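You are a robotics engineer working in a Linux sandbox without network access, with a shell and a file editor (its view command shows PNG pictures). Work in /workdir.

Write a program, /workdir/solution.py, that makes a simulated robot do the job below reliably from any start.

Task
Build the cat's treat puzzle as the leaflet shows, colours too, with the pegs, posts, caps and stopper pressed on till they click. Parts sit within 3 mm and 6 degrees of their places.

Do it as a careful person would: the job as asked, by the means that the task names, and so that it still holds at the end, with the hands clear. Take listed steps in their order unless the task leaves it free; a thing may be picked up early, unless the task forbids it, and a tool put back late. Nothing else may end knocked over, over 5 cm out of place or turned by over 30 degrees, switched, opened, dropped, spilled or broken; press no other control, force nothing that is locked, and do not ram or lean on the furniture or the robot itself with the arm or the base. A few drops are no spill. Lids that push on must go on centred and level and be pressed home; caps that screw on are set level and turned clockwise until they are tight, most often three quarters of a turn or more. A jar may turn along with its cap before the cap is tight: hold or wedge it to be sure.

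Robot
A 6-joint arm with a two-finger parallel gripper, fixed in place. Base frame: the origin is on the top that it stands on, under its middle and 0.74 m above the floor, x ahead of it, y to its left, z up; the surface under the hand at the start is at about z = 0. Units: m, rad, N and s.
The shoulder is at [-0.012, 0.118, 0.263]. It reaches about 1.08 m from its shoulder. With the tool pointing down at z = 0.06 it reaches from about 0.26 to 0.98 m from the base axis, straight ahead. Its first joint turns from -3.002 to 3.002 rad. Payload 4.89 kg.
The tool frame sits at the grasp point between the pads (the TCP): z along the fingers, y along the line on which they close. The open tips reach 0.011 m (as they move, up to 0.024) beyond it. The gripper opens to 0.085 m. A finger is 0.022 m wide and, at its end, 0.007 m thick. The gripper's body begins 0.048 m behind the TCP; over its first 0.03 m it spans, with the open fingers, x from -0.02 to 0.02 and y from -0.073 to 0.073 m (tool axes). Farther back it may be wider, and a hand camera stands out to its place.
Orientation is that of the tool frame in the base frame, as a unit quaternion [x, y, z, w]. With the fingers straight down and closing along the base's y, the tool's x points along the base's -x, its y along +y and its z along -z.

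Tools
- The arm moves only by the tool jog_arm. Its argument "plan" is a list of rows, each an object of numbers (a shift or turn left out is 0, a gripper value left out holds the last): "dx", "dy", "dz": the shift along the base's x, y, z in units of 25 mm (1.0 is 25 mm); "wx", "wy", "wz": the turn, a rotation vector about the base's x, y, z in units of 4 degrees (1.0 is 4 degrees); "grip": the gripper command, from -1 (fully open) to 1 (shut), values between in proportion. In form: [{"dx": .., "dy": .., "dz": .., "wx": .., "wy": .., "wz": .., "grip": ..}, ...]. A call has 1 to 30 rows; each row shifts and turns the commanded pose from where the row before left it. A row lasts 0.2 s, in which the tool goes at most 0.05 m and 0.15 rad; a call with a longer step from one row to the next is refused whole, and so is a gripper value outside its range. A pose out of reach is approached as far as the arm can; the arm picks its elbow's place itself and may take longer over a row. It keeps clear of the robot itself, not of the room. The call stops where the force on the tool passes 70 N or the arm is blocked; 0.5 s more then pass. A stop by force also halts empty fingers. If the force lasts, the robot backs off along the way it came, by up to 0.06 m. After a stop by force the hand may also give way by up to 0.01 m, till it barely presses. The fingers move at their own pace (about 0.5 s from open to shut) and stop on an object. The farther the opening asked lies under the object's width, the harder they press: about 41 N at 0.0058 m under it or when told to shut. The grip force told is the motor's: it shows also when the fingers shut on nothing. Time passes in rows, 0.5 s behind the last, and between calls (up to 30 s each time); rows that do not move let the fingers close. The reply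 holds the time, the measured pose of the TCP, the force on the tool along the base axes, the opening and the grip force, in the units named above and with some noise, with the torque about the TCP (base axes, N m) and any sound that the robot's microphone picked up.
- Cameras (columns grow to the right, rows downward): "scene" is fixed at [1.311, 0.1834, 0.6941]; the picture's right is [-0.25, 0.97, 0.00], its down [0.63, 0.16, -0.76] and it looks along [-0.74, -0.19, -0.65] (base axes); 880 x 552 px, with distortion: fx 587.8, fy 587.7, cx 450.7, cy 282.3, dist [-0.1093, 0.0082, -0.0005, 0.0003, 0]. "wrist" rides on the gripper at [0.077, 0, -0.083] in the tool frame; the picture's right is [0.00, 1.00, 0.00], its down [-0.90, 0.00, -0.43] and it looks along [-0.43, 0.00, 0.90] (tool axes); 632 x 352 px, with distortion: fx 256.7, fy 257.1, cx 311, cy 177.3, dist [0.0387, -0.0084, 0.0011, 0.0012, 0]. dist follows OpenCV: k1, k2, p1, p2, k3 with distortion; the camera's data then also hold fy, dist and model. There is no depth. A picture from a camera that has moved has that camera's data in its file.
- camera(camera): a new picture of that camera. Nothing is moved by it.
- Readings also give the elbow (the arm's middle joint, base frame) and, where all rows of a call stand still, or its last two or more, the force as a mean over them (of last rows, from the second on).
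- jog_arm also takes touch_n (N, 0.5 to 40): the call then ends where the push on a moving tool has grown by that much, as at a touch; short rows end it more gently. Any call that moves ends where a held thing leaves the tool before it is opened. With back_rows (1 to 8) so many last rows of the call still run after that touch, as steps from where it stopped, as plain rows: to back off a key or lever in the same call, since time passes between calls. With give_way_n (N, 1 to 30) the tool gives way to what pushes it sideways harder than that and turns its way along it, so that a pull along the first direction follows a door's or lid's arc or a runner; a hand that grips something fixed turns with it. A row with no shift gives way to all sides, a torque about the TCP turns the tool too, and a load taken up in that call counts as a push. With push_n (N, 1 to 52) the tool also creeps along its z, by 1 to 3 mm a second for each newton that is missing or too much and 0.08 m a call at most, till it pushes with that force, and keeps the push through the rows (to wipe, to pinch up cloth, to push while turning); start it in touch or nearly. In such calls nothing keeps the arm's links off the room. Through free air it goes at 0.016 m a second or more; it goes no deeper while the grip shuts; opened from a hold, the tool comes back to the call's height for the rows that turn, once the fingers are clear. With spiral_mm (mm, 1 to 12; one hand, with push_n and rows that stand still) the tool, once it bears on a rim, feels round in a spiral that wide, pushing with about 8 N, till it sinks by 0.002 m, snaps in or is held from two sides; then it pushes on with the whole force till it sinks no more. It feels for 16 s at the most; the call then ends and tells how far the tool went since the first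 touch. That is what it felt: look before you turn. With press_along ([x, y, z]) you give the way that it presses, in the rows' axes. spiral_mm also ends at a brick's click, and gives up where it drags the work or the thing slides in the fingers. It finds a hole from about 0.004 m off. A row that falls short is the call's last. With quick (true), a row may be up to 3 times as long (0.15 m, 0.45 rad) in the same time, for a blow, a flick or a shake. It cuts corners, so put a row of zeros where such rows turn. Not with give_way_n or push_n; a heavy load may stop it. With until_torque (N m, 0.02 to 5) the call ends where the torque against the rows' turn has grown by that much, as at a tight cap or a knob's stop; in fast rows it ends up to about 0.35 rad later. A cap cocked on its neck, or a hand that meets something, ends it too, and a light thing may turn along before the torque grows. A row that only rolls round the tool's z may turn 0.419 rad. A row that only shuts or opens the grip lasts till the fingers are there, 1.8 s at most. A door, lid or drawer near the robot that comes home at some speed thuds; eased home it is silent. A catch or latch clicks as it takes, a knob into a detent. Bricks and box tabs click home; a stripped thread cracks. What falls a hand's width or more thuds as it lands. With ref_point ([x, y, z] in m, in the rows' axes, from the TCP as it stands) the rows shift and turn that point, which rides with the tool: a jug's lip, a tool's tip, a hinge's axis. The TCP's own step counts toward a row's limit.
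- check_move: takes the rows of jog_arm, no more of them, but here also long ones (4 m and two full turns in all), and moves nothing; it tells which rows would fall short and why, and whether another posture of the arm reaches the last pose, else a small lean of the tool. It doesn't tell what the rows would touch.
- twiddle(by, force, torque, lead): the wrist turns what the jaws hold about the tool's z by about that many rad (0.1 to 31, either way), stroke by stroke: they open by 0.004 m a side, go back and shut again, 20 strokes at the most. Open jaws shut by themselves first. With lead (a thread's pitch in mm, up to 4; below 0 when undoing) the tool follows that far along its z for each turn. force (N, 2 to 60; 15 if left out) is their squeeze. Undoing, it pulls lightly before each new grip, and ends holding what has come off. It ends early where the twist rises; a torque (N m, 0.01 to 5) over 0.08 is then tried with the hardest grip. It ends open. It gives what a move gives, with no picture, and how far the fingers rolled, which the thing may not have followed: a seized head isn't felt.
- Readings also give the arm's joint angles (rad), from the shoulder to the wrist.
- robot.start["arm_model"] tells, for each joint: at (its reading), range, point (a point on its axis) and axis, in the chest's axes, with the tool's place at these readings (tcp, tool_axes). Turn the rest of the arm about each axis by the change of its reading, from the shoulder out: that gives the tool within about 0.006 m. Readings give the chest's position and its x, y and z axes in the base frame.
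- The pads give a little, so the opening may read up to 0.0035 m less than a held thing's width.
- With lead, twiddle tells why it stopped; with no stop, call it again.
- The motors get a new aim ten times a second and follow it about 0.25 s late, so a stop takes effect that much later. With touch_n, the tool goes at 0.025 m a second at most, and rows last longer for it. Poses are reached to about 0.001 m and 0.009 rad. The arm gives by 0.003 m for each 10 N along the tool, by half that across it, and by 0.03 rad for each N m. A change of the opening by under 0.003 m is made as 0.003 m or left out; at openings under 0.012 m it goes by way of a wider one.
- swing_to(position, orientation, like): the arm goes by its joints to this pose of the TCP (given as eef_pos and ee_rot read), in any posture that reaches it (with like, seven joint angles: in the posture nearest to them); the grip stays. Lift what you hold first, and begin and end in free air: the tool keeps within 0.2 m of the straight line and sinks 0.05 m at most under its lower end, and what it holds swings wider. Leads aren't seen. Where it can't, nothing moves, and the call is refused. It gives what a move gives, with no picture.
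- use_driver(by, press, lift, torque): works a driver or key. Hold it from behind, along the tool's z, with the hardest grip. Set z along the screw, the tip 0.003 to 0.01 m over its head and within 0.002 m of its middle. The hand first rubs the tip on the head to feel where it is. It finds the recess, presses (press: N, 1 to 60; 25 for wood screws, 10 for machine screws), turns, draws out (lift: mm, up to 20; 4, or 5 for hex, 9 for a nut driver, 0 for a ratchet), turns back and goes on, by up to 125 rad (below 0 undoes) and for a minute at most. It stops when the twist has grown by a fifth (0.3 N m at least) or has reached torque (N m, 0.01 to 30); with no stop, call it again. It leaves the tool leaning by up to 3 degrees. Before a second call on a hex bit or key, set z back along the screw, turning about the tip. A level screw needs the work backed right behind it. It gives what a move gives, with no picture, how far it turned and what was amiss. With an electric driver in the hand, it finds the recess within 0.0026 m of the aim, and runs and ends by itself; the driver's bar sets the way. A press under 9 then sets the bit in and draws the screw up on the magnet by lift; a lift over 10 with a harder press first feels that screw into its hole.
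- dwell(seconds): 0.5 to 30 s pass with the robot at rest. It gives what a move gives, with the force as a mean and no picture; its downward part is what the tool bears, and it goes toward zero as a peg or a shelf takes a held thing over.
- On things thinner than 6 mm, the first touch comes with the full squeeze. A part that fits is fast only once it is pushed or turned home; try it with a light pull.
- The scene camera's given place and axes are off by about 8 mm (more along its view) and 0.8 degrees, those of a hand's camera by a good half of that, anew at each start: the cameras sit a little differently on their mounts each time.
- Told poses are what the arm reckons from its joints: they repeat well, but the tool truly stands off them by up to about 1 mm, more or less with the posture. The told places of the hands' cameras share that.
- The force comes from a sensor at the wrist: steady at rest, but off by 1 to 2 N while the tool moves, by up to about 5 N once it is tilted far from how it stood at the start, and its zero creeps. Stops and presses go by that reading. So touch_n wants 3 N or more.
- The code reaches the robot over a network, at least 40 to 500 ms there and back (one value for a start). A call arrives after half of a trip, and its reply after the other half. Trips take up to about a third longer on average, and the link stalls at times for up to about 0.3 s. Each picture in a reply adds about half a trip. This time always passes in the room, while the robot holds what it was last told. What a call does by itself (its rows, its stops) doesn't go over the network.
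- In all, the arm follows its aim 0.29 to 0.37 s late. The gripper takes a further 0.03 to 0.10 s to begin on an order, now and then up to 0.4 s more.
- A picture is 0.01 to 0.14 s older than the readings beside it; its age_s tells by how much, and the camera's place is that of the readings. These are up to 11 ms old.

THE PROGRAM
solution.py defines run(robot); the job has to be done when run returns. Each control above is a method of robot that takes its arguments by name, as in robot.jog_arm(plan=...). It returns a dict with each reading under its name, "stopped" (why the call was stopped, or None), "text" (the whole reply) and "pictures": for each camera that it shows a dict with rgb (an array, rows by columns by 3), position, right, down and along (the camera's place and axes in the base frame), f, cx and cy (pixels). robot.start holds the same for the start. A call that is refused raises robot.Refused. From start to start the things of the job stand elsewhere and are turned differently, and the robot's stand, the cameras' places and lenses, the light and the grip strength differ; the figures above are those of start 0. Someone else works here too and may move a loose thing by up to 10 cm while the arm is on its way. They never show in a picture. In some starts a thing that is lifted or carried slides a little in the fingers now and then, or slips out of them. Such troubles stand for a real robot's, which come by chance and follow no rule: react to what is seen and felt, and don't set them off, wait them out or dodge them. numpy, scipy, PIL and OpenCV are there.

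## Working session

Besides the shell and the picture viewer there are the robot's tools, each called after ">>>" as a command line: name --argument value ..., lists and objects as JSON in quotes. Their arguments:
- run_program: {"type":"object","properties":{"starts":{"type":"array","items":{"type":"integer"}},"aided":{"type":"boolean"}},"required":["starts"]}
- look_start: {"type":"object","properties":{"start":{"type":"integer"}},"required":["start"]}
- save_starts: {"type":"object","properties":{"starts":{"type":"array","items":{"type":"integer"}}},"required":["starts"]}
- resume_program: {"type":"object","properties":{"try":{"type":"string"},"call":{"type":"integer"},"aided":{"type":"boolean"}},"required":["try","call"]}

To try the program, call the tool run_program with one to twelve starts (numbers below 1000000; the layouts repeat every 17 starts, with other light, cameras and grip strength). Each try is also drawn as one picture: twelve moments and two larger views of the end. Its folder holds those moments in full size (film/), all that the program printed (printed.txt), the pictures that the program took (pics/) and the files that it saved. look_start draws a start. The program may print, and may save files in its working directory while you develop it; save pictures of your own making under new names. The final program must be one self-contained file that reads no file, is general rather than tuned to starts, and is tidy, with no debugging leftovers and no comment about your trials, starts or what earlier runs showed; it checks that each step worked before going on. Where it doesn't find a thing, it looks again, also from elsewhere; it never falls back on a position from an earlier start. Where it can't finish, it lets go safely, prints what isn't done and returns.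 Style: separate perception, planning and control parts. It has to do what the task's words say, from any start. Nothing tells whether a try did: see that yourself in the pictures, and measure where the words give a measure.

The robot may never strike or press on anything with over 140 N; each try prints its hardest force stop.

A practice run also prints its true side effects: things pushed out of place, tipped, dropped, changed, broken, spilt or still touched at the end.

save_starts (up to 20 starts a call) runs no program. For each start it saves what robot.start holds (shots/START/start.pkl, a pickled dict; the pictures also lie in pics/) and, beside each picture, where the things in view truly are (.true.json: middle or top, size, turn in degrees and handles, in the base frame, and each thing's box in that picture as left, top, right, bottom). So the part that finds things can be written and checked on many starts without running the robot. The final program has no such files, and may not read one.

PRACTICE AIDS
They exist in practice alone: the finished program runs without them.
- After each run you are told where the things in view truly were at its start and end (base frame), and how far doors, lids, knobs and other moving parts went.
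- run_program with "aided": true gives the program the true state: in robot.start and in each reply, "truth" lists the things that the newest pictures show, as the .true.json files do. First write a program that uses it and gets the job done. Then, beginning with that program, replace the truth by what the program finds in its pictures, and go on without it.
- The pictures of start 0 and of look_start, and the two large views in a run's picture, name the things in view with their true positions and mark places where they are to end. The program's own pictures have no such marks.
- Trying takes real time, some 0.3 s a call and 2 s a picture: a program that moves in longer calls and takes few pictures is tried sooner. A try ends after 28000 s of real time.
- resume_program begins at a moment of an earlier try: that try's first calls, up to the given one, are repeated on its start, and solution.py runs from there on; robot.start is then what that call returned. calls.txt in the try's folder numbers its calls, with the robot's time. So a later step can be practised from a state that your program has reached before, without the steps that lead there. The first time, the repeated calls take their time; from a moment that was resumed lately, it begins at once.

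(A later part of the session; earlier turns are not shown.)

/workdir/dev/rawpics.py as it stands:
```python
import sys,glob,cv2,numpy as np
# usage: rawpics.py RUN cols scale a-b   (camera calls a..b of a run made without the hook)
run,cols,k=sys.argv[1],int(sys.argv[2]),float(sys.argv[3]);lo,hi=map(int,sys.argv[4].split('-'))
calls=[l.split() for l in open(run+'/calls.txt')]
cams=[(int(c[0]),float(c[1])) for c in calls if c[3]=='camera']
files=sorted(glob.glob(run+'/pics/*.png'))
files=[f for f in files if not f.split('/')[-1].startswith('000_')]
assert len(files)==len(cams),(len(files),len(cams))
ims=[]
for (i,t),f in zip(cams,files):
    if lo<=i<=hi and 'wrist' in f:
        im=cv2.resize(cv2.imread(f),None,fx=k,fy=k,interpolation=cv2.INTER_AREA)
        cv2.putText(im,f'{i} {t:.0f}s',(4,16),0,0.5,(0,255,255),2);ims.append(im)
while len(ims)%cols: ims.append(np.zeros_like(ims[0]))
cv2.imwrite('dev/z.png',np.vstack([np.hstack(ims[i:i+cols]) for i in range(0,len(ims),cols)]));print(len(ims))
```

>>> run_program --starts '[510,511,513,514,515,516,517,518,519,520,521,523]'

```text
start 510: the program ran to its end; ended at 2089 s after 1206 calls; force stops 0; side effects: puzzle peg3 on the floor; picture: runs/028_start510/film.png
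truly, at the start (base frame, m): cat puzzle board middle [0.608, -0.071, 0.011], turned 45.0 degrees; treat cup middle [0.307, -0.33, 0.035], turned 46.0 degrees; red cup cover middle [0.261, -0.158, 0.013], turned 115.0 degrees; treat cup middle [0.346, -0.285, 0.035], turned 145.0 degrees; yellow cup cover middle [0.382, -0.088, 0.013], turned -140.0 degrees; treat cup middle [0.414, -0.208, 0.035], turned -72.0 degrees; blue cup cover middle [0.212, -0.21, 0.013], turned -176.0 degrees; wavy fence middle [0.902, 0.071, 0.026], turned 45.0 degrees; wavy fence middle [0.866, 0.107, 0.026], turned 45.0 degrees; treat tube middle [0.866, 0.209, 0.05], turned 31.0 degrees; tall peg middle [0.544, -0.36, 0.008], turned -70.0 degrees; short peg middle [0.369, -0.371, 0.026], turned 46.0 degrees; tall peg middle [0.41, -0.327, 0.036], turned 46.0 degrees; short peg middle [0.449, -0.365, 0.026], turned 46.0 degrees; tall peg middle [0.452, -0.284, 0.036], turned 46.0 degrees; short peg middle [0.491, -0.321, 0.026], turned 46.0 degrees
truly, at the end (base frame, m): cat puzzle board middle [0.608, -0.071, 0.011], turned 45.0 degrees; treat cup middle [0.567, -0.025, 0.027], turned 99.0 degrees; red cup cover middle [0.474, -0.118, 0.05], turned 175.0 degrees; treat cup middle [0.521, -0.071, 0.027], turned 154.0 degrees; yellow cup cover middle [0.52, -0.072, 0.05], turned -142.0 degrees; treat cup middle [0.474, -0.118, 0.027], turned -65.0 degrees; blue cup cover middle [0.566, -0.025, 0.05], turned 136.0 degrees; wavy fence middle [0.682, -0.034, 0.03], turned 45.0 degrees; wavy fence middle [0.719, -0.071, 0.03], turned 45.0 degrees; treat tube middle [0.644, 0.043, 0.069], turned 45.0 degrees; tall peg middle [0.526, -0.184, 0.04], turned 0.0 degrees; short peg middle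 [0.558, -0.152, 0.03], turned 124.0 degrees; tall peg middle [0.688, -0.224, -0.731], turned -112.0 degrees; short peg middle [0.63, -0.157, 0.03], turned 6.0 degrees; tall peg middle [0.597, -0.19, 0.04], turned 66.0 degrees; short peg middle [0.564, -0.222, 0.03], turned 84.0 degrees
setback: the cup has moved
setback: the cup is not where it was
the cup has slipped out
setback: the hand is empty
setback: the carried part met something
setback: the carried part met something
setback: the tall peg did not go into its place
setback: the tall peg at (-46, -22) mm on the board does not sit right
the short peg has slipped out
setback: the short peg did not go into its place
not done: the tall peg at (-46, -22) mm on the board

start 511: the program ran to its end; ended at 1550 s after 909 calls; force stops 0; side effects: none; picture: runs/028_start511/film.png
truly, at the start (base frame, m): cat puzzle board middle [0.375, -0.434, 0.011], turned 2.0 degrees; treat cup middle [-0.001, -0.41, 0.035], turned 0.0 degrees; red cup cover middle [0.072, -0.327, 0.031], turned 0.0 degrees; treat cup middle [0.077, -0.428, 0.035], turned -60.0 degrees; yellow cup cover middle [0.141, -0.311, 0.031], turned -141.0 degrees; treat cup middle [0.145, -0.41, 0.035], turned 0.0 degrees; blue cup cover middle [-0.001, -0.327, 0.031], turned 0.0 degrees; wavy fence middle [0.703, -0.547, 0.026], turned 0.0 degrees; wavy fence middle [0.703, -0.497, 0.026], turned 0.0 degrees; treat tube middle [0.771, -0.407, 0.05], turned 179.0 degrees; tall peg middle [0.012, -0.537, 0.036], turned 0.0 degrees; short peg middle [0.012, -0.483, 0.026], turned 0.0 degrees; tall peg middle [0.016, -0.588, 0.008], turned -105.0 degrees; short peg middle [0.072, -0.537, 0.026], turned 0.0 degrees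; tall peg middle [0.132, -0.483, 0.036], turned 0.0 degrees; short peg middle [0.072, -0.483, 0.026], turned 76.0 degrees
truly, at the end (base frame, m): cat puzzle board middle [0.374, -0.435, 0.011], turned 2.0 degrees; treat cup middle [0.377, -0.373, 0.027], turned -109.0 degrees; red cup cover middle [0.244, -0.376, 0.05], turned 31.0 degrees; treat cup middle [0.31, -0.375, 0.027], turned -42.0 degrees; yellow cup cover middle [0.31, -0.375, 0.05], turned -137.0 degrees; treat cup middle [0.244, -0.377, 0.027], turned 1.0 degrees; blue cup cover middle [0.377, -0.373, 0.05], turned -94.0 degrees; wavy fence middle [0.452, -0.458, 0.03], turned 2.0 degrees; wavy fence middle [0.454, -0.511, 0.03], turned 2.0 degrees; treat tube middle [0.478, -0.375, 0.069], turned -179.0 degrees; tall peg middle [0.284, -0.513, 0.04], turned 61.0 degrees; short peg middle [0.33, -0.513, 0.03], turned 74.0 degrees; tall peg middle [0.329, -0.458, 0.04], turned -134.0 degrees; short peg middle [0.283, -0.459, 0.03], turned 36.0 degrees; tall peg middle [0.237, -0.461, 0.04], turned 26.0 degrees; short peg middle [0.238, -0.515, 0.03], turned 125.0 degrees
the tray has moved
setback: things have been moved
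setback: the carried part met something
the puzzle is built

start 513: the program ran to its end; ended at 1791 s after 934 calls; force stops 0; side effects: none; picture: runs/028_start513/film.png
truly, at the start (base frame, m): cat puzzle board middle [0.492, -0.448, 0.011], turned 1.0 degrees; treat cup middle [0.103, -0.441, 0.035], turned 4.0 degrees; red cup cover middle [0.172, -0.277, 0.013], turned 83.0 degrees; treat cup middle [0.169, -0.527, 0.035], turned 36.0 degrees; yellow cup cover middle [0.245, -0.377, 0.031], turned 0.0 degrees; treat cup middle [0.245, -0.46, 0.035], turned 0.0 degrees; blue cup cover middle [0.078, -0.609, 0.031], turned 98.0 degrees; wavy fence middle [0.796, -0.602, 0.026], turned 1.0 degrees; wavy fence middle [0.795, -0.552, 0.026], turned 1.0 degrees; treat tube middle [0.848, -0.484, 0.05], turned 1.0 degrees; tall peg middle [0.283, -0.628, 0.008], turned -53.0 degrees; short peg middle [0.112, -0.533, 0.026], turned 0.0 degrees; tall peg middle [0.186, -0.637, 0.008], turned -80.0 degrees; short peg middle [0.09, -0.318, 0.009], turned -115.0 degrees; tall peg middle [0.232, -0.533, 0.036], turned 0.0 degrees; short peg middle [0.232, -0.587, 0.026], turned 0.0 degrees
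truly, at the end (base frame, m): cat puzzle board middle [0.493, -0.448, 0.011], turned 1.0 degrees; treat cup middle [0.496, -0.386, 0.027], turned 17.0 degrees; red cup cover middle [0.364, -0.388, 0.05], turned 85.0 degrees; treat cup middle [0.43, -0.387, 0.027], turned 112.0 degrees; yellow cup cover middle [0.43, -0.388, 0.05], turned -3.0 degrees; treat cup middle [0.364, -0.388, 0.027], turned 19.0 degrees; blue cup cover middle [0.496, -0.387, 0.05], turned 113.0 degrees; wavy fence middle [0.571, -0.473, 0.03], turned 0.0 degrees; wavy fence middle [0.572, -0.525, 0.03], turned 1.0 degrees; treat tube middle [0.597, -0.391, 0.069], turned 1.0 degrees; tall peg middle [0.447, -0.47, 0.04], turned -74.0 degrees; short peg middle [0.401, -0.471, 0.03], turned 60.0 degrees; tall peg middle [0.355, -0.471, 0.04], turned -44.0 degrees; short peg middle [0.447, -0.524, 0.03], turned -29.0 degrees; tall peg middle [0.401, -0.525, 0.04], turned 14.0 degrees; short peg middle [0.355, -0.525, 0.03], turned -28.0 degrees
setback: a move was stopped (stopped in row 4: the held thing left the tool; the commanded pose is now the measured one)
the fence has slipped out
setback: the short peg did not go into its place
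setback: the short peg did not go into its place
the puzzle is built

start 514: the program ran to its end; ended at 1506 s after 733 calls; force stops 0; side effects: none; picture: runs/028_start514/film.png
truly, at the start (base frame, m): cat puzzle board middle [0.583, -0.031, 0.011], turned 49.0 degrees; treat cup middle [0.211, -0.232, 0.017], turned 174.0 degrees; red cup cover middle [0.241, -0.156, 0.013], turned 78.0 degrees; treat cup middle [0.376, -0.274, 0.035], turned 45.0 degrees; yellow cup cover middle [0.369, -0.164, 0.031], turned 45.0 degrees; treat cup middle [0.428, -0.223, 0.035], turned 45.0 degrees; blue cup cover middle [0.266, -0.267, 0.031], turned 45.0 degrees; wavy fence middle [0.915, 0.086, 0.026], turned 46.0 degrees; wavy fence middle [0.879, 0.12, 0.026], turned 46.0 degrees; treat tube middle [0.985, 0.155, 0.05], turned -46.0 degrees; tall peg middle [0.424, -0.407, 0.036], turned 45.0 degrees; short peg middle [0.385, -0.368, 0.026], turned 45.0 degrees; tall peg middle [0.428, -0.326, 0.036], turned 45.0 degrees; short peg middle [0.43, -0.464, 0.009], turned 24.0 degrees; tall peg middle [0.47, -0.283, 0.036], turned 45.0 degrees; short peg middle [0.494, -0.393, 0.009], turned -43.0 degrees
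truly, at the end (base frame, m): cat puzzle board middle [0.583, -0.031, 0.011], turned 49.0 degrees; treat cup middle [0.54, 0.013, 0.027], turned 99.0 degrees; red cup cover middle [0.453, -0.087, 0.05], turned 77.0 degrees; treat cup middle [0.496, -0.037, 0.027], turned 84.0 degrees; yellow cup cover middle [0.496, -0.037, 0.05], turned 42.0 degrees; treat cup middle [0.452, -0.087, 0.027], turned 43.0 degrees; blue cup cover middle [0.541, 0.013, 0.05], turned 80.0 degrees; wavy fence middle [0.655, 0.01, 0.03], turned 49.0 degrees; wavy fence middle [0.694, -0.024, 0.03], turned 49.0 degrees; treat tube middle [0.612, 0.085, 0.069], turned -131.0 degrees; tall peg middle [0.57, -0.08, 0.04], turned 72.0 degrees; short peg middle [0.549, -0.185, 0.03], turned 50.0 degrees; tall peg middle [0.58, -0.151, 0.04], turned 35.0 degrees; short peg middle [0.539, -0.115, 0.03], turned -142.0 degrees; tall peg middle [0.509, -0.149, 0.04], turned 53.0 degrees; short peg middle [0.61, -0.116, 0.03], turned -161.0 degrees
the puzzle is built

start 515: the program ran to its end; ended at 1690 s after 864 calls; force stops 0; side effects: none; picture: runs/028_start515/film.png
truly, at the start (base frame, m): cat puzzle board middle [0.502, -0.423, 0.011], turned 86.0 degrees; treat cup middle [0.44, -0.803, 0.035], turned 148.0 degrees; red cup cover middle [0.335, -0.747, 0.031], turned 11.0 degrees; treat cup middle [0.449, -0.74, 0.035], turned 89.0 degrees; yellow cup cover middle [0.335, -0.673, 0.031], turned 180.0 degrees; treat cup middle [0.467, -0.662, 0.035], turned -50.0 degrees; blue cup cover middle [0.365, -0.812, 0.031], turned 89.0 degrees; wavy fence middle [0.598, -0.102, 0.026], turned 92.0 degrees; wavy fence middle [0.548, -0.104, 0.026], turned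 92.0 degrees; treat tube middle [0.481, -0.026, 0.05], turned 175.0 degrees; tall peg middle [0.638, -0.828, 0.008], turned -39.0 degrees; short peg middle [0.521, -0.801, 0.026], turned 89.0 degrees; tall peg middle [0.522, -0.741, 0.036], turned 89.0 degrees; short peg middle [0.643, -0.644, 0.009], turned -69.0 degrees; tall peg middle [0.523, -0.681, 0.036], turned 89.0 degrees; short peg middle [0.577, -0.682, 0.026], turned 89.0 degrees
truly, at the end (base frame, m): cat puzzle board middle [0.499, -0.421, 0.011], turned 86.0 degrees; treat cup middle [0.438, -0.413, 0.027], turned -111.0 degrees; red cup cover middle [0.428, -0.544, 0.05], turned 50.0 degrees; treat cup middle [0.433, -0.479, 0.027], turned 98.0 degrees; yellow cup cover middle [0.433, -0.478, 0.05], turned -174.0 degrees; treat cup middle [0.428, -0.545, 0.027], turned -31.0 degrees; blue cup cover middle [0.438, -0.413, 0.05], turned 113.0 degrees; wavy fence middle [0.531, -0.346, 0.03], turned 86.0 degrees; wavy fence middle [0.583, -0.349, 0.03], turned 86.0 degrees; treat tube middle [0.451, -0.312, 0.069], turned -94.0 degrees; tall peg middle [0.568, -0.519, 0.04], turned -5.0 degrees; short peg middle [0.514, -0.515, 0.03], turned 143.0 degrees; tall peg middle [0.518, -0.469, 0.04], turned 129.0 degrees; short peg middle [0.565, -0.565, 0.03], turned -107.0 degrees; tall peg middle [0.511, -0.561, 0.04], turned 106.0 degrees; short peg middle [0.572, -0.473, 0.03], turned 156.0 degrees
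setback: the carried part met something
setback: the tube did not go into its place
setback: the tube did not go into its place
the puzzle is built

start 516: the program ran to its end; ended at 1381 s after 704 calls; force stops 0; side effects: none; picture: runs/028_start516/film.png
truly, at the start (base frame, m): cat puzzle board middle [0.49, -0.502, 0.011], turned -3.0 degrees; treat cup middle [0.083, -0.441, 0.035], turned -178.0 degrees; red cup cover middle [0.158, -0.383, 0.031], turned -1.0 degrees; treat cup middle [0.157, -0.466, 0.035], turned -1.0 degrees; yellow cup cover middle [0.231, -0.384, 0.031], turned -1.0 degrees; treat cup middle [0.256, -0.475, 0.035], turned -92.0 degrees; blue cup cover middle [0.079, -0.365, 0.031], turned -1.0 degrees; wavy fence middle [0.788, -0.587, 0.026], turned 0.0 degrees; wavy fence middle [0.788, -0.537, 0.026], turned 0.0 degrees; treat tube middle [0.885, -0.565, 0.05], turned 93.0 degrees; tall peg middle [0.095, -0.592, 0.036], turned -1.0 degrees; short peg middle [0.096, -0.538, 0.026], turned -1.0 degrees; tall peg middle [0.156, -0.539, 0.036], turned -1.0 degrees; short peg middle [0.155, -0.593, 0.026], turned -1.0 degrees; tall peg middle [0.216, -0.54, 0.036], turned -1.0 degrees; short peg middle [0.291, -0.597, 0.009], turned -84.0 degrees
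truly, at the end (base frame, m): cat puzzle board middle [0.49, -0.497, 0.011], turned -2.0 degrees; treat cup middle [0.496, -0.436, 0.027], turned 165.0 degrees; red cup cover middle [0.364, -0.431, 0.05], turned -11.0 degrees; treat cup middle [0.429, -0.434, 0.027], turned 72.0 degrees; yellow cup cover middle [0.429, -0.434, 0.05], turned 30.0 degrees; treat cup middle [0.364, -0.432, 0.027], turned -64.0 degrees; blue cup cover middle [0.496, -0.435, 0.05], turned -4.0 degrees; wavy fence middle [0.567, -0.526, 0.03], turned -2.0 degrees; wavy fence middle [0.565, -0.577, 0.03], turned -1.0 degrees; treat tube middle [0.596, -0.444, 0.069], turned -2.0 degrees; tall peg middle [0.443, -0.517, 0.041], turned -24.0 degrees; short peg middle [0.397, -0.516, 0.03], turned 20.0 degrees; tall peg middle [0.395, -0.57, 0.04], turned -18.0 degrees; short peg middle [0.349, -0.569, 0.031], turned -3.0 degrees; tall peg middle [0.351, -0.516, 0.04], turned 0.0 degrees; short peg middle [0.441, -0.572, 0.031], turned 179.0 degrees
the puzzle is built

start 517: the program ran to its end; ended at 1659 s after 793 calls; force stops 0; side effects: none; picture: runs/028_start517/film.png
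truly, at the start (base frame, m): cat puzzle board middle [0.419, -0.466, 0.011], turned 1.0 degrees; treat cup middle [0.049, -0.46, 0.035], turned 0.0 degrees; red cup cover middle [0.112, -0.295, 0.013], turned -57.0 degrees; treat cup middle [0.122, -0.46, 0.035], turned 0.0 degrees; yellow cup cover middle [0.195, -0.377, 0.031], turned 0.0 degrees; treat cup middle [0.206, -0.454, 0.035], turned 98.0 degrees; blue cup cover middle [0.092, -0.375, 0.031], turned 2.0 degrees; wavy fence middle [0.748, -0.568, 0.026], turned 1.0 degrees; wavy fence middle [0.747, -0.518, 0.026], turned 1.0 degrees; treat tube middle [0.801, -0.45, 0.05], turned 1.0 degrees; tall peg middle [0.241, -0.624, 0.008], turned -7.0 degrees; short peg middle [0.196, -0.632, 0.009], turned -21.0 degrees; tall peg middle [0.122, -0.533, 0.036], turned 0.0 degrees; short peg middle [0.104, -0.637, 0.009], turned -115.0 degrees; tall peg middle [0.182, -0.533, 0.036], turned 0.0 degrees; short peg middle [0.182, -0.587, 0.026], turned 0.0 degrees
truly, at the end (base frame, m): cat puzzle board middle [0.421, -0.466, 0.011], turned 0.0 degrees; treat cup middle [0.426, -0.404, 0.027], turned 7.0 degrees; red cup cover middle [0.293, -0.405, 0.05], turned -24.0 degrees; treat cup middle [0.359, -0.405, 0.027], turned 69.0 degrees; yellow cup cover middle [0.359, -0.404, 0.05], turned 5.0 degrees; treat cup middle [0.293, -0.405, 0.027], turned 99.0 degrees; blue cup cover middle [0.425, -0.404, 0.05], turned 46.0 degrees; wavy fence middle [0.499, -0.492, 0.03], turned 0.0 degrees; wavy fence middle [0.501, -0.543, 0.03], turned 1.0 degrees; treat tube middle [0.526, -0.408, 0.069], turned 0.0 degrees; tall peg middle [0.376, -0.488, 0.04], turned -104.0 degrees; short peg middle [0.376, -0.542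, 0.03], turned -151.0 degrees; tall peg middle [0.33, -0.543, 0.04], turned 39.0 degrees; short peg middle [0.284, -0.543, 0.03], turned 30.0 degrees; tall peg middle [0.284, -0.489, 0.04], turned 9.0 degrees; short peg middle [0.33, -0.489, 0.03], turned 35.0 degrees
the puzzle is built

start 518: the program ran to its end; ended at 2007 s after 992 calls; force stops 0; side effects: none; picture: runs/028_start518/film.png
truly, at the start (base frame, m): cat puzzle board middle [0.435, -0.477, 0.011], turned 0.0 degrees; treat cup middle [0.076, -0.422, 0.035], turned -5.0 degrees; red cup cover middle [0.131, -0.289, 0.013], turned 94.0 degrees; treat cup middle [0.118, -0.489, 0.035], turned -26.0 degrees; yellow cup cover middle [0.182, -0.357, 0.031], turned -48.0 degrees; treat cup middle [0.203, -0.48, 0.035], turned -110.0 degrees; blue cup cover middle [0.07, -0.337, 0.031], turned 1.0 degrees; wavy fence middle [0.759, -0.598, 0.026], turned 0.0 degrees; wavy fence middle [0.759, -0.548, 0.026], turned 0.0 degrees; treat tube middle [0.859, -0.483, 0.05], turned 136.0 degrees; tall peg middle [0.062, -0.587, 0.036], turned 0.0 degrees; short peg middle [0.062, -0.533, 0.026], turned 0.0 degrees; tall peg middle [0.222, -0.636, 0.008], turned -124.0 degrees; short peg middle [0.122, -0.587, 0.026], turned 0.0 degrees; tall peg middle [0.182, -0.533, 0.036], turned 0.0 degrees; short peg middle [0.156, -0.633, 0.009], turned 175.0 degrees
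truly, at the end (base frame, m): cat puzzle board middle [0.435, -0.477, 0.011], turned 0.0 degrees; treat cup middle [0.439, -0.415, 0.027], turned 26.0 degrees; red cup cover middle [0.306, -0.415, 0.05], turned 151.0 degrees; treat cup middle [0.373, -0.415, 0.027], turned 13.0 degrees; yellow cup cover middle [0.372, -0.415, 0.05], turned 4.0 degrees; treat cup middle [0.306, -0.415, 0.027], turned -109.0 degrees; blue cup cover middle [0.439, -0.415, 0.05], turned 36.0 degrees; wavy fence middle [0.513, -0.503, 0.03], turned 0.0 degrees; wavy fence middle [0.513, -0.556, 0.03], turned 0.0 degrees; treat tube middle [0.539, -0.421, 0.069], turned 180.0 degrees; tall peg middle [0.389, -0.5, 0.04], turned -27.0 degrees; short peg middle [0.296, -0.553, 0.03], turned 12.0 degrees; tall peg middle [0.342, -0.553, 0.04], turned -157.0 degrees; short peg middle [0.388, -0.553, 0.03], turned -27.0 degrees; tall peg middle [0.297, -0.499, 0.04], turned 3.0 degrees; short peg middle [0.343, -0.499, 0.03], turned 76.0 degrees
setback: the carried part met something
setback: the carried part met something
setback: the post is not where it was
setback: the fence has moved
setback: the fence did not go into its place
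setback: the tall peg at (-92, -76) mm on the board did not click
setback: the short peg did not go into its place
the puzzle is built

start 519: the program ran to its end; ended at 1819 s after 885 calls; force stops 0; side effects: none; picture: runs/028_start519/film.png
truly, at the start (base frame, m): cat puzzle board middle [0.482, -0.387, 0.011], turned 0.0 degrees; treat cup middle [0.081, -0.491, 0.035], turned 133.0 degrees; red cup cover middle [0.164, -0.229, 0.013], turned -5.0 degrees; treat cup middle [0.171, -0.406, 0.035], turned 2.0 degrees; yellow cup cover middle [0.23, -0.309, 0.031], turned 54.0 degrees; treat cup middle [0.244, -0.403, 0.035], turned 2.0 degrees; blue cup cover middle [0.102, -0.309, 0.031], turned 124.0 degrees; wavy fence middle [0.783, -0.553, 0.026], turned -2.0 degrees; wavy fence middle [0.784, -0.503, 0.026], turned -2.0 degrees; treat tube middle [0.855, -0.438, 0.05], turned 97.0 degrees; tall peg middle [0.24, -0.579, 0.008], turned -114.0 degrees; short peg middle [0.133, -0.578, 0.009], turned 168.0 degrees; tall peg middle [0.174, -0.479, 0.036], turned 2.0 degrees; short peg middle [0.176, -0.533, 0.026], turned 2.0 degrees; tall peg middle [0.234, -0.477, 0.036], turned 2.0 degrees; short peg middle [0.236, -0.531, 0.026], turned 2.0 degrees
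truly, at the end (base frame, m): cat puzzle board middle [0.481, -0.386, 0.011], turned 0.0 degrees; treat cup middle [0.486, -0.324, 0.027], turned 140.0 degrees; red cup cover middle [0.354, -0.323, 0.05], turned 43.0 degrees; treat cup middle [0.42, -0.324, 0.027], turned 69.0 degrees; yellow cup cover middle [0.42, -0.324, 0.05], turned 52.0 degrees; treat cup middle [0.354, -0.324, 0.027], turned 15.0 degrees; blue cup cover middle [0.486, -0.324, 0.05], turned 159.0 degrees; wavy fence middle [0.559, -0.413, 0.03], turned 0.0 degrees; wavy fence middle [0.559, -0.465, 0.03], turned 0.0 degrees; treat tube middle [0.586, -0.331, 0.069], turned 0.0 degrees; tall peg middle [0.389, -0.462, 0.04], turned 149.0 degrees; short peg middle [0.389, -0.408, 0.03], turned 167.0 degrees; tall peg middle [0.435, -0.408, 0.04], turned 32.0 degrees; short peg middle [0.435, -0.462, 0.03], turned 14.0 degrees; tall peg middle [0.343, -0.408, 0.04], turned -2.0 degrees; short peg middle [0.343, -0.462, 0.03], turned 1.0 degrees
the puzzle is built

start 520: the program ran to its end; ended at 1388 s after 712 calls; force stops 0; side effects: none; picture: runs/028_start520/film.png
truly, at the start (base frame, m): cat puzzle board middle [0.671, -0.013, 0.011], turned 44.0 degrees; treat cup middle [0.372, -0.26, 0.035], turned 45.0 degrees; red cup cover middle [0.365, -0.15, 0.031], turned 45.0 degrees; treat cup middle [0.571, -0.344, 0.021], turned 44.0 degrees; yellow cup cover middle [0.408, -0.1, 0.031], turned -104.0 degrees; treat cup middle [0.425, -0.196, 0.035], turned 176.0 degrees; blue cup cover middle [0.255, -0.156, 0.013], turned 82.0 degrees; wavy fence middle [1.002, 0.146, 0.026], turned 50.0 degrees; wavy fence middle [0.964, 0.178, 0.026], turned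 50.0 degrees; treat tube middle [0.948, 0.263, 0.05], turned 50.0 degrees; tall peg middle [0.471, -0.341, 0.036], turned 45.0 degrees; short peg middle [0.433, -0.303, 0.026], turned 45.0 degrees; tall peg middle [0.507, -0.388, 0.008], turned -64.0 degrees; short peg middle [0.64, -0.265, 0.009], turned 26.0 degrees; tall peg middle [0.518, -0.218, 0.036], turned 45.0 degrees; short peg middle [0.556, -0.256, 0.026], turned 45.0 degrees
truly, at the end (base frame, m): cat puzzle board middle [0.67, -0.014, 0.011], turned 44.0 degrees; treat cup middle [0.63, 0.034, 0.027], turned 75.0 degrees; red cup cover middle [0.535, -0.059, 0.05], turned 43.0 degrees; treat cup middle [0.536, -0.059, 0.027], turned 163.0 degrees; yellow cup cover middle [0.583, -0.013, 0.05], turned -49.0 degrees; treat cup middle [0.583, -0.013, 0.027], turned -178.0 degrees; blue cup cover middle [0.63, 0.033, 0.05], turned 136.0 degrees; wavy fence middle [0.744, 0.021, 0.03], turned 44.0 degrees; wavy fence middle [0.781, -0.015, 0.03], turned 44.0 degrees; treat tube middle [0.707, 0.1, 0.069], turned 44.0 degrees; tall peg middle [0.653, -0.062, 0.04], turned 118.0 degrees; short peg middle [0.62, -0.094, 0.03], turned 47.0 degrees; tall peg middle [0.658, -0.132, 0.04], turned -1.0 degrees; short peg middle [0.625, -0.164, 0.03], turned -120.0 degrees; tall peg middle [0.587, -0.126, 0.04], turned 40.0 degrees; short peg middle [0.691, -0.1, 0.03], turned 84.0 degrees
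setback: the cap did not go into its place
setback: the cup did not go into its place
the puzzle is built

start 521: the program ran to its end; ended at 1404 s after 755 calls; force stops 0; side effects: none; picture: runs/028_start521/film.png
truly, at the start (base frame, m): cat puzzle board middle [0.483, -0.488, 0.011], turned 0.0 degrees; treat cup middle [0.086, -0.48, 0.035], turned -74.0 degrees; red cup cover middle [0.172, -0.377, 0.031], turned 0.0 degrees; treat cup middle [0.235, -0.602, 0.035], turned 112.0 degrees; yellow cup cover middle [0.261, -0.353, 0.031], turned -96.0 degrees; treat cup middle [0.245, -0.46, 0.035], turned 0.0 degrees; blue cup cover middle [0.176, -0.442, 0.031], turned 49.0 degrees; wavy fence middle [0.812, -0.586, 0.026], turned 6.0 degrees; wavy fence middle [0.806, -0.536, 0.026], turned 6.0 degrees; treat tube middle [0.854, -0.464, 0.05], turned 6.0 degrees; tall peg middle [0.112, -0.587, 0.036], turned 0.0 degrees; short peg middle [0.112, -0.533, 0.026], turned 0.0 degrees; tall peg middle [0.172, -0.533, 0.036], turned 0.0 degrees; short peg middle [0.164, -0.632, 0.009], turned 180.0 degrees; tall peg middle [0.232, -0.533, 0.036], turned 0.0 degrees; short peg middle [0.085, -0.626, 0.009], turned 9.0 degrees
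truly, at the end (base frame, m): cat puzzle board middle [0.483, -0.488, 0.011], turned -1.0 degrees; treat cup middle [0.487, -0.426, 0.027], turned 42.0 degrees; red cup cover middle [0.355, -0.426, 0.05], turned 4.0 degrees; treat cup middle [0.422, -0.426, 0.027], turned 173.0 degrees; yellow cup cover middle [0.422, -0.426, 0.05], turned -110.0 degrees; treat cup middle [0.356, -0.426, 0.027], turned 17.0 degrees; blue cup cover middle [0.487, -0.427, 0.05], turned 73.0 degrees; wavy fence middle [0.561, -0.515, 0.03], turned -1.0 degrees; wavy fence middle [0.561, -0.567, 0.03], turned 0.0 degrees; treat tube middle [0.59, -0.434, 0.069], turned -1.0 degrees; tall peg middle [0.437, -0.51, 0.04], turned -13.0 degrees; short peg middle [0.391, -0.509, 0.03], turned 1.0 degrees; tall peg middle [0.391, -0.563, 0.04], turned -10.0 degrees; short peg middle [0.345, -0.563, 0.03], turned 29.0 degrees; tall peg middle [0.345, -0.509, 0.04], turned 5.0 degrees; short peg middle [0.436, -0.564, 0.03], turned -164.0 degrees
the puzzle is built

start 523: the program ran to its end; ended at 1370 s after 722 calls; force stops 0; side effects: none; picture: runs/028_start523/film.png
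truly, at the start (base frame, m): cat puzzle board middle [0.479, -0.499, 0.011], turned -3.0 degrees; treat cup middle [0.13, -0.314, 0.025], turned 169.0 degrees; red cup cover middle [0.172, -0.377, 0.031], turned 0.0 degrees; treat cup middle [0.15, -0.448, 0.035], turned 30.0 degrees; yellow cup cover middle [0.215, -0.299, 0.013], turned 6.0 degrees; treat cup middle [0.254, -0.42, 0.035], turned 168.0 degrees; blue cup cover middle [0.099, -0.377, 0.031], turned 0.0 degrees; wavy fence middle [0.807, -0.604, 0.026], turned 1.0 degrees; wavy fence middle [0.807, -0.554, 0.026], turned 1.0 degrees; treat tube middle [0.889, -0.489, 0.05], turned 70.0 degrees; tall peg middle [0.112, -0.587, 0.036], turned 0.0 degrees; short peg middle [0.112, -0.533, 0.026], turned 0.0 degrees; tall peg middle [0.172, -0.533, 0.036], turned 0.0 degrees; short peg middle [0.172, -0.587, 0.026], turned 0.0 degrees; tall peg middle [0.232, -0.533, 0.036], turned 0.0 degrees; short peg middle [0.232, -0.587, 0.026], turned 0.0 degrees
truly, at the end (base frame, m): cat puzzle board middle [0.476, -0.5, 0.011], turned -3.0 degrees; treat cup middle [0.352, -0.431, 0.027], turned -122.0 degrees; red cup cover middle [0.352, -0.43, 0.05], turned 45.0 degrees; treat cup middle [0.483, -0.438, 0.027], turned 68.0 degrees; yellow cup cover middle [0.417, -0.434, 0.05], turned 21.0 degrees; treat cup middle [0.417, -0.435, 0.027], turned 168.0 degrees; blue cup cover middle [0.483, -0.439, 0.05], turned 103.0 degrees; wavy fence middle [0.552, -0.53, 0.03], turned -3.0 degrees; wavy fence middle [0.549, -0.582, 0.03], turned -3.0 degrees; treat tube middle [0.583, -0.449, 0.069], turned -3.0 degrees; tall peg middle [0.428, -0.519, 0.04], turned -12.0 degrees; short peg middle [0.425, -0.573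, 0.03], turned -17.0 degrees; tall peg middle [0.379, -0.57, 0.041], turned -3.0 degrees; short peg middle [0.382, -0.516, 0.03], turned 53.0 degrees; tall peg middle [0.337, -0.514, 0.04], turned 26.0 degrees; short peg middle [0.334, -0.568, 0.03], turned 38.0 degrees
the puzzle is built
```

```bash
cd /workdir; export OMP_NUM_THREADS=1; grep -c camera runs/028_start510/calls.txt; awk '$4=="camera"{printf "%s:%d ",$1,$2}' runs/028_start510/calls.txt | tr ' ' '\n' | awk -F: '$2>1000' | tr '\n' ' ' | cut -c1-2500
```

```text
338
560:1001 561:1002 563:1005 565:1010 568:1012 574:1025 587:1050 597:1065 600:1069 602:1071 607:1079 615:1095 626:1112 629:1116 631:1118 636:1128 643:1141 657:1162 660:1165 662:1169 668:1180 679:1206 683:1213 688:1223 718:1278 722:1285 726:1294 730:1303 741:1320 745:1324 747:1327 749:1331 750:1332 752:1336 754:1338 756:1341 758:1343 760:1348 762:1351 764:1354 766:1356 768:1361 770:1363 772:1368 774:1372 776:1377 778:1380 780:1384 782:1386 784:1390 786:1396 788:1399 790:1403 792:1407 794:1409 796:1415 798:1418 800:1423 802:1427 804:1429 806:1432 808:1435 811:1439 813:1441 815:1446 817:1453 819:1456 822:1463 824:1465 826:1470 829:1475 833:1483 836:1488 838:1496 840:1499 842:1501 844:1503 846:1508 848:1511 850:1513 852:1515 854:1518 856:1520 858:1525 860:1527 862:1532 864:1534 867:1536 869:1538 872:1543 876:1552 879:1554 891:1558 894:1565 896:1567 898:1570 900:1573 902:1580 904:1583 906:1587 908:1588 910:1594 912:1596 918:1606 927:1627 934:1636 937:1642 939:1643 941:1645 943:1647 945:1652 947:1656 949:1661 951:1663 953:1664 955:1668 957:1670 959:1674 963:1681 977:1719 984:1729 987:1731 989:1736 991:1738 997:1751 1014:1789 1025:1807 1028:1813 1030:1815 1036:1825 1047:1851 1060:1870 1063:1874 1065:1876 1067:1879 1069:1882 1071:1886 1073:1889 1075:1893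 1077:1895 1079:1899 1081:1901 1083:1903 1085:1909 1087:1913 1089:1916 1092:1919 1095:1921 1097:1924 1099:1928 1101:1932 1103:1937 1105:1941 1107:1945 1110:1946 1113:1952 1115:1958 1117:1962 1119:1965 1122:1967 1124:1970 1126:1973 1128:1976 1130:1982 1132:1986 1135:1990 1138:1991 1140:1993 1142:1996 1144:1999 1146:2001 1148:2005 1150:2008 1153:2010 1156:2017 1159:2019 1163:2030 1165:2033 1167:2037 1169:2039 1171:2046 1173:2049 1175:2051 1177:2054 1179:2058 1182:2060 1184:2063 1186:2065 1187:2067 1189:2068 1191:2070 1194:2072 1196:2076 1197:2077 1199:2079 1201:2082 1203:2084 1205:2086 
```

View /workdir/runs/028_start510/film.png

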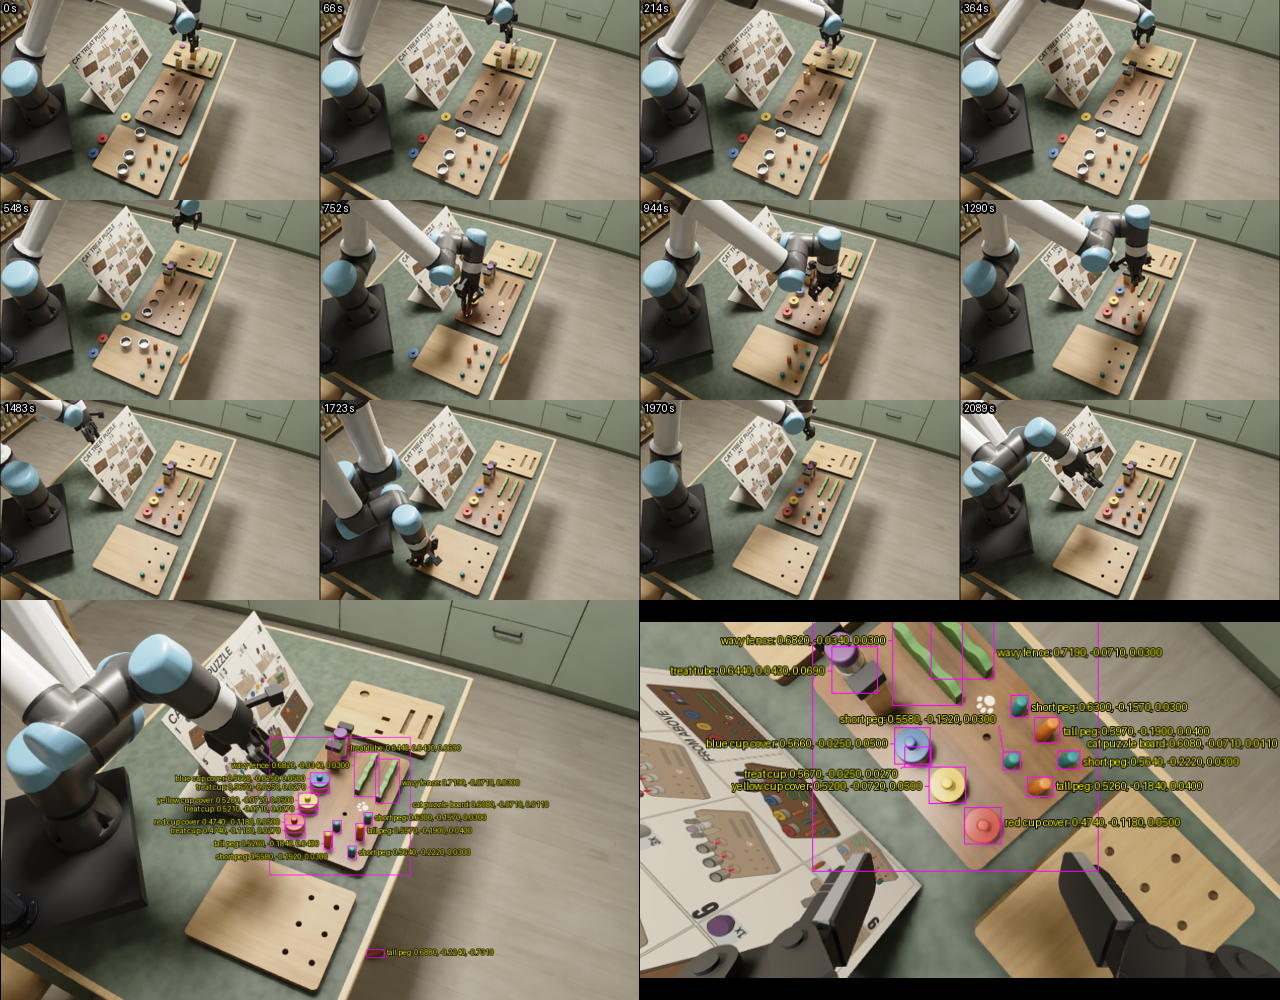

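```bash
cd /workdir && export OMP_NUM_THREADS=1; python dev/rawpics.py runs/028_start510 3 1.0 668-749; sed -n 679,745p runs/028_start510/calls.txt | awk '{printf "%s:%s:%s ",$1,$2,substr($4,1,3)}'
```

```text
12
679:1206.0:cam 680:1209.7:jog 681:1211.3:jog 682:1213.2:jog 683:1213.2:cam 684:1215.5:jog 685:1217.8:jog 686:1221.9:jog 687:1223.0:jog 688:1223.0:cam 689:1224.5:jog 690:1226.7:jog 691:1228.6:jog 692:1230.5:jog 693:1232.4:jog 694:1234.3:jog 695:1236.2:jog 696:1238.2:jog 697:1240.0:jog 698:1242.1:jog 699:1244.0:jog 700:1245.9:jog 701:1247.8:jog 702:1249.8:jog 703:1251.7:jog 704:1253.7:jog 705:1255.5:jog 706:1257.5:jog 707:1259.3:jog 708:1261.3:jog 709:1263.2:jog 710:1265.2:jog 711:1267.0:jog 712:1269.0:jog 713:1270.9:jog 714:1272.8:jog 715:1275.0:jog 716:1277.1:jog 717:1278.5:jog 718:1278.6:cam 719:1280.7:jog 720:1283.2:jog 721:1285.5:jog 722:1285.6:cam 723:1287.6:jog 724:1290.3:jog 725:1294.3:jog 726:1294.4:cam 727:1297.0:jog 728:1299.1:jog 729:1302.9:jog 730:1303.0:cam 731:1304.3:jog 732:1305.8:jog 733:1308.1:jog 734:1310.4:jog 735:1312.7:jog 736:1314.9:jog 737:1316.4:jog 738:1317.5:jog 739:1318.6:jog 740:1320.4:jog 741:1320.5:cam 742:1322.5:jog 743:1323.8:jog 744:1324.9:jog 745:1324.9:cam 
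```

View /workdir/dev/z.png

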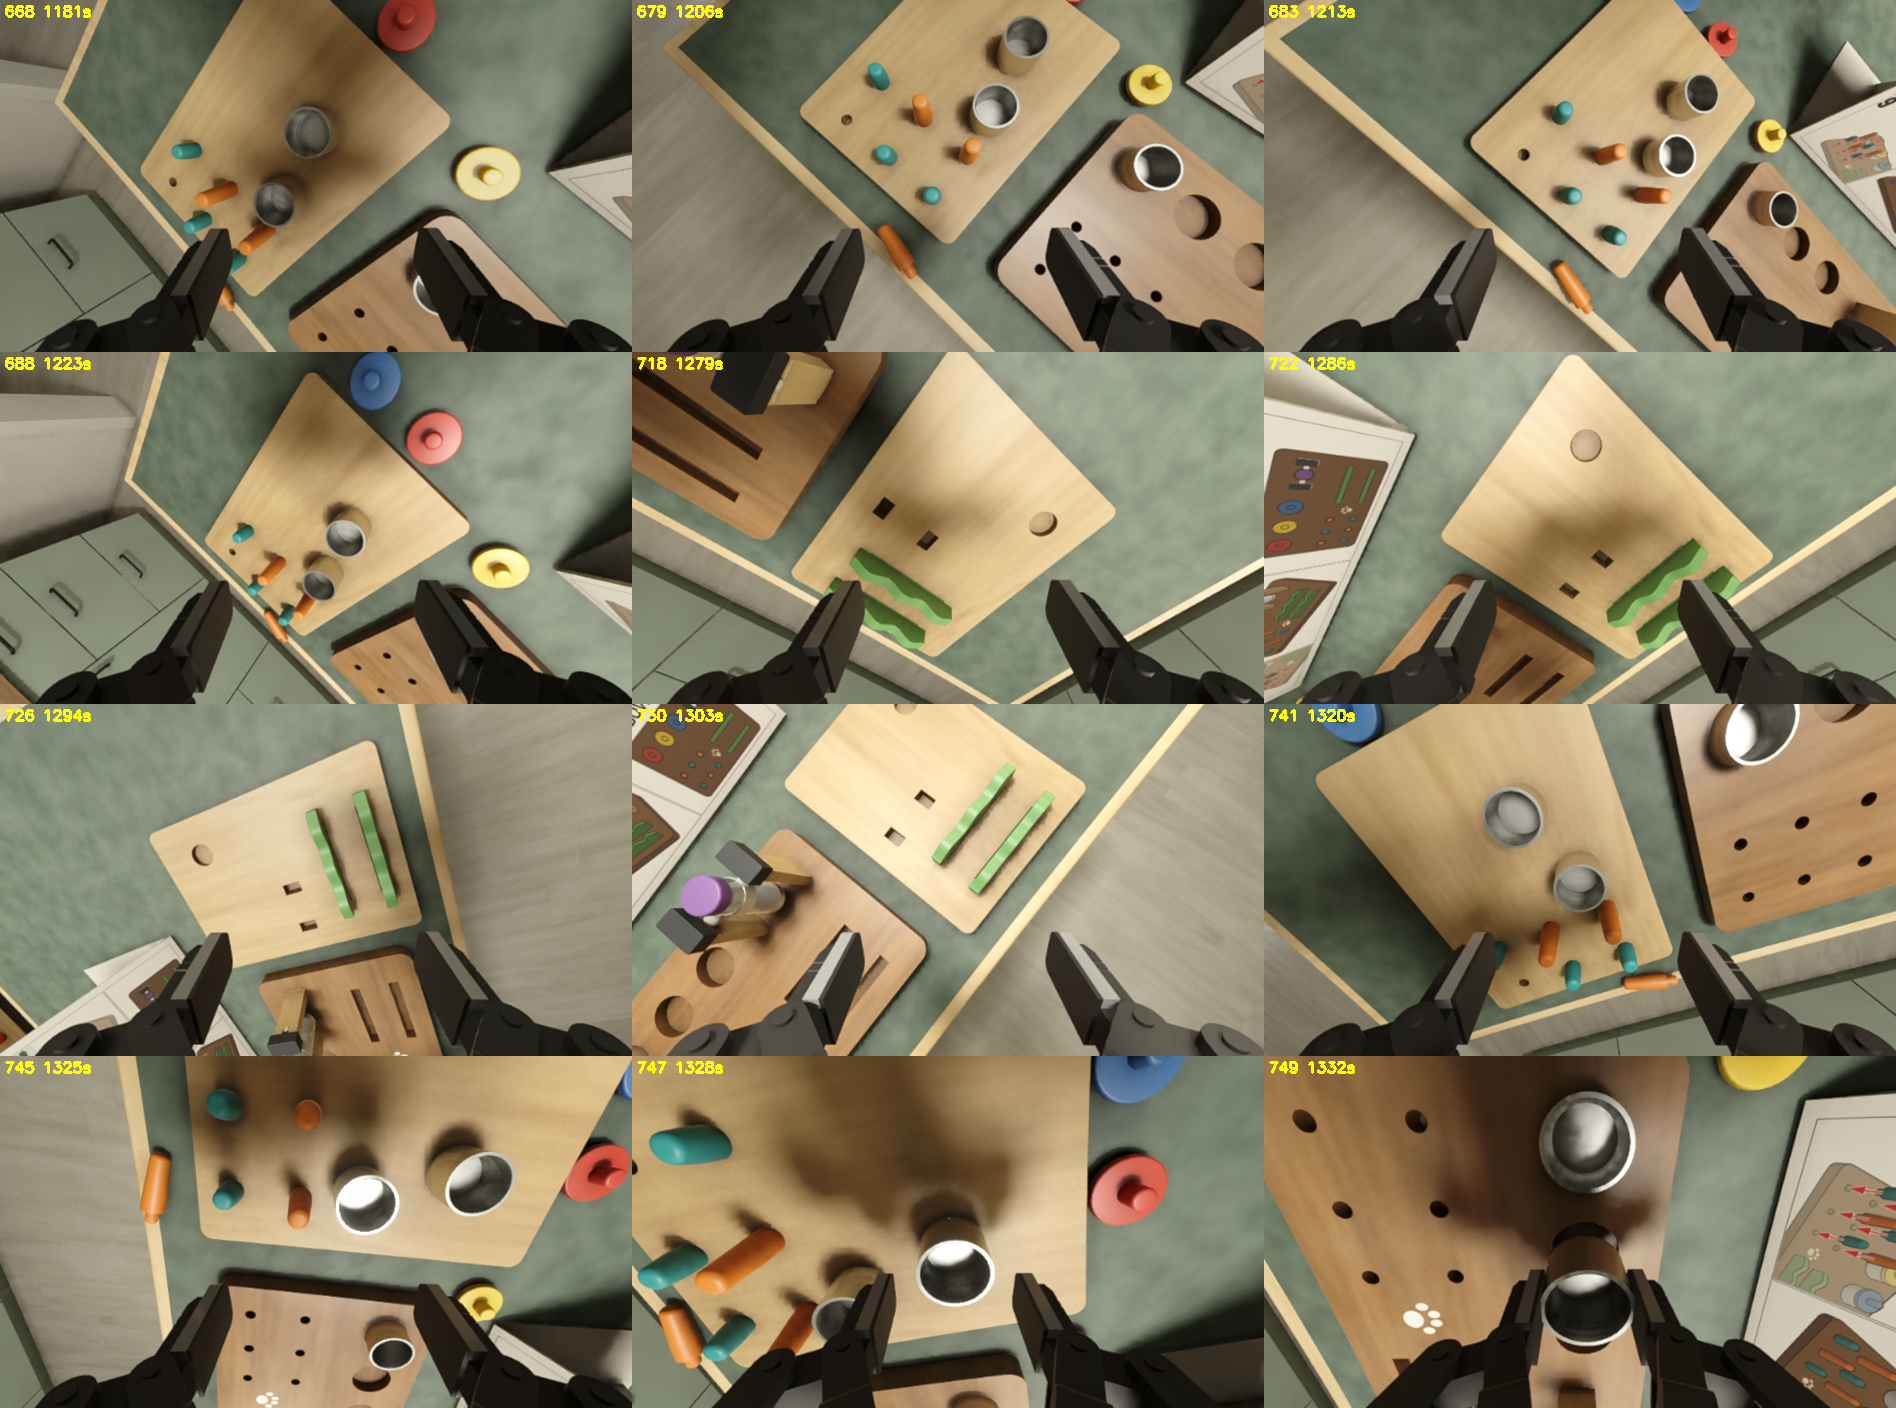

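```bash
cd /workdir && export OMP_NUM_THREADS=1; ls runs/028_start510/pics | grep png | sed -n '1,3p;$p' ; sed -i "s#files=sorted(glob.glob(run+'/pics/\*.png'))#files=sorted(glob.glob(run+'/pics/*.png'),key=lambda f:int(f.split('/')[-1].split('_')[0]))#" dev/rawpics.py; python dev/rawpics.py runs/028_start510 3 1.0 668-749
```

```text
000_scene.png
000_wrist.png
002_scene.png
998_wrist.png
12
```

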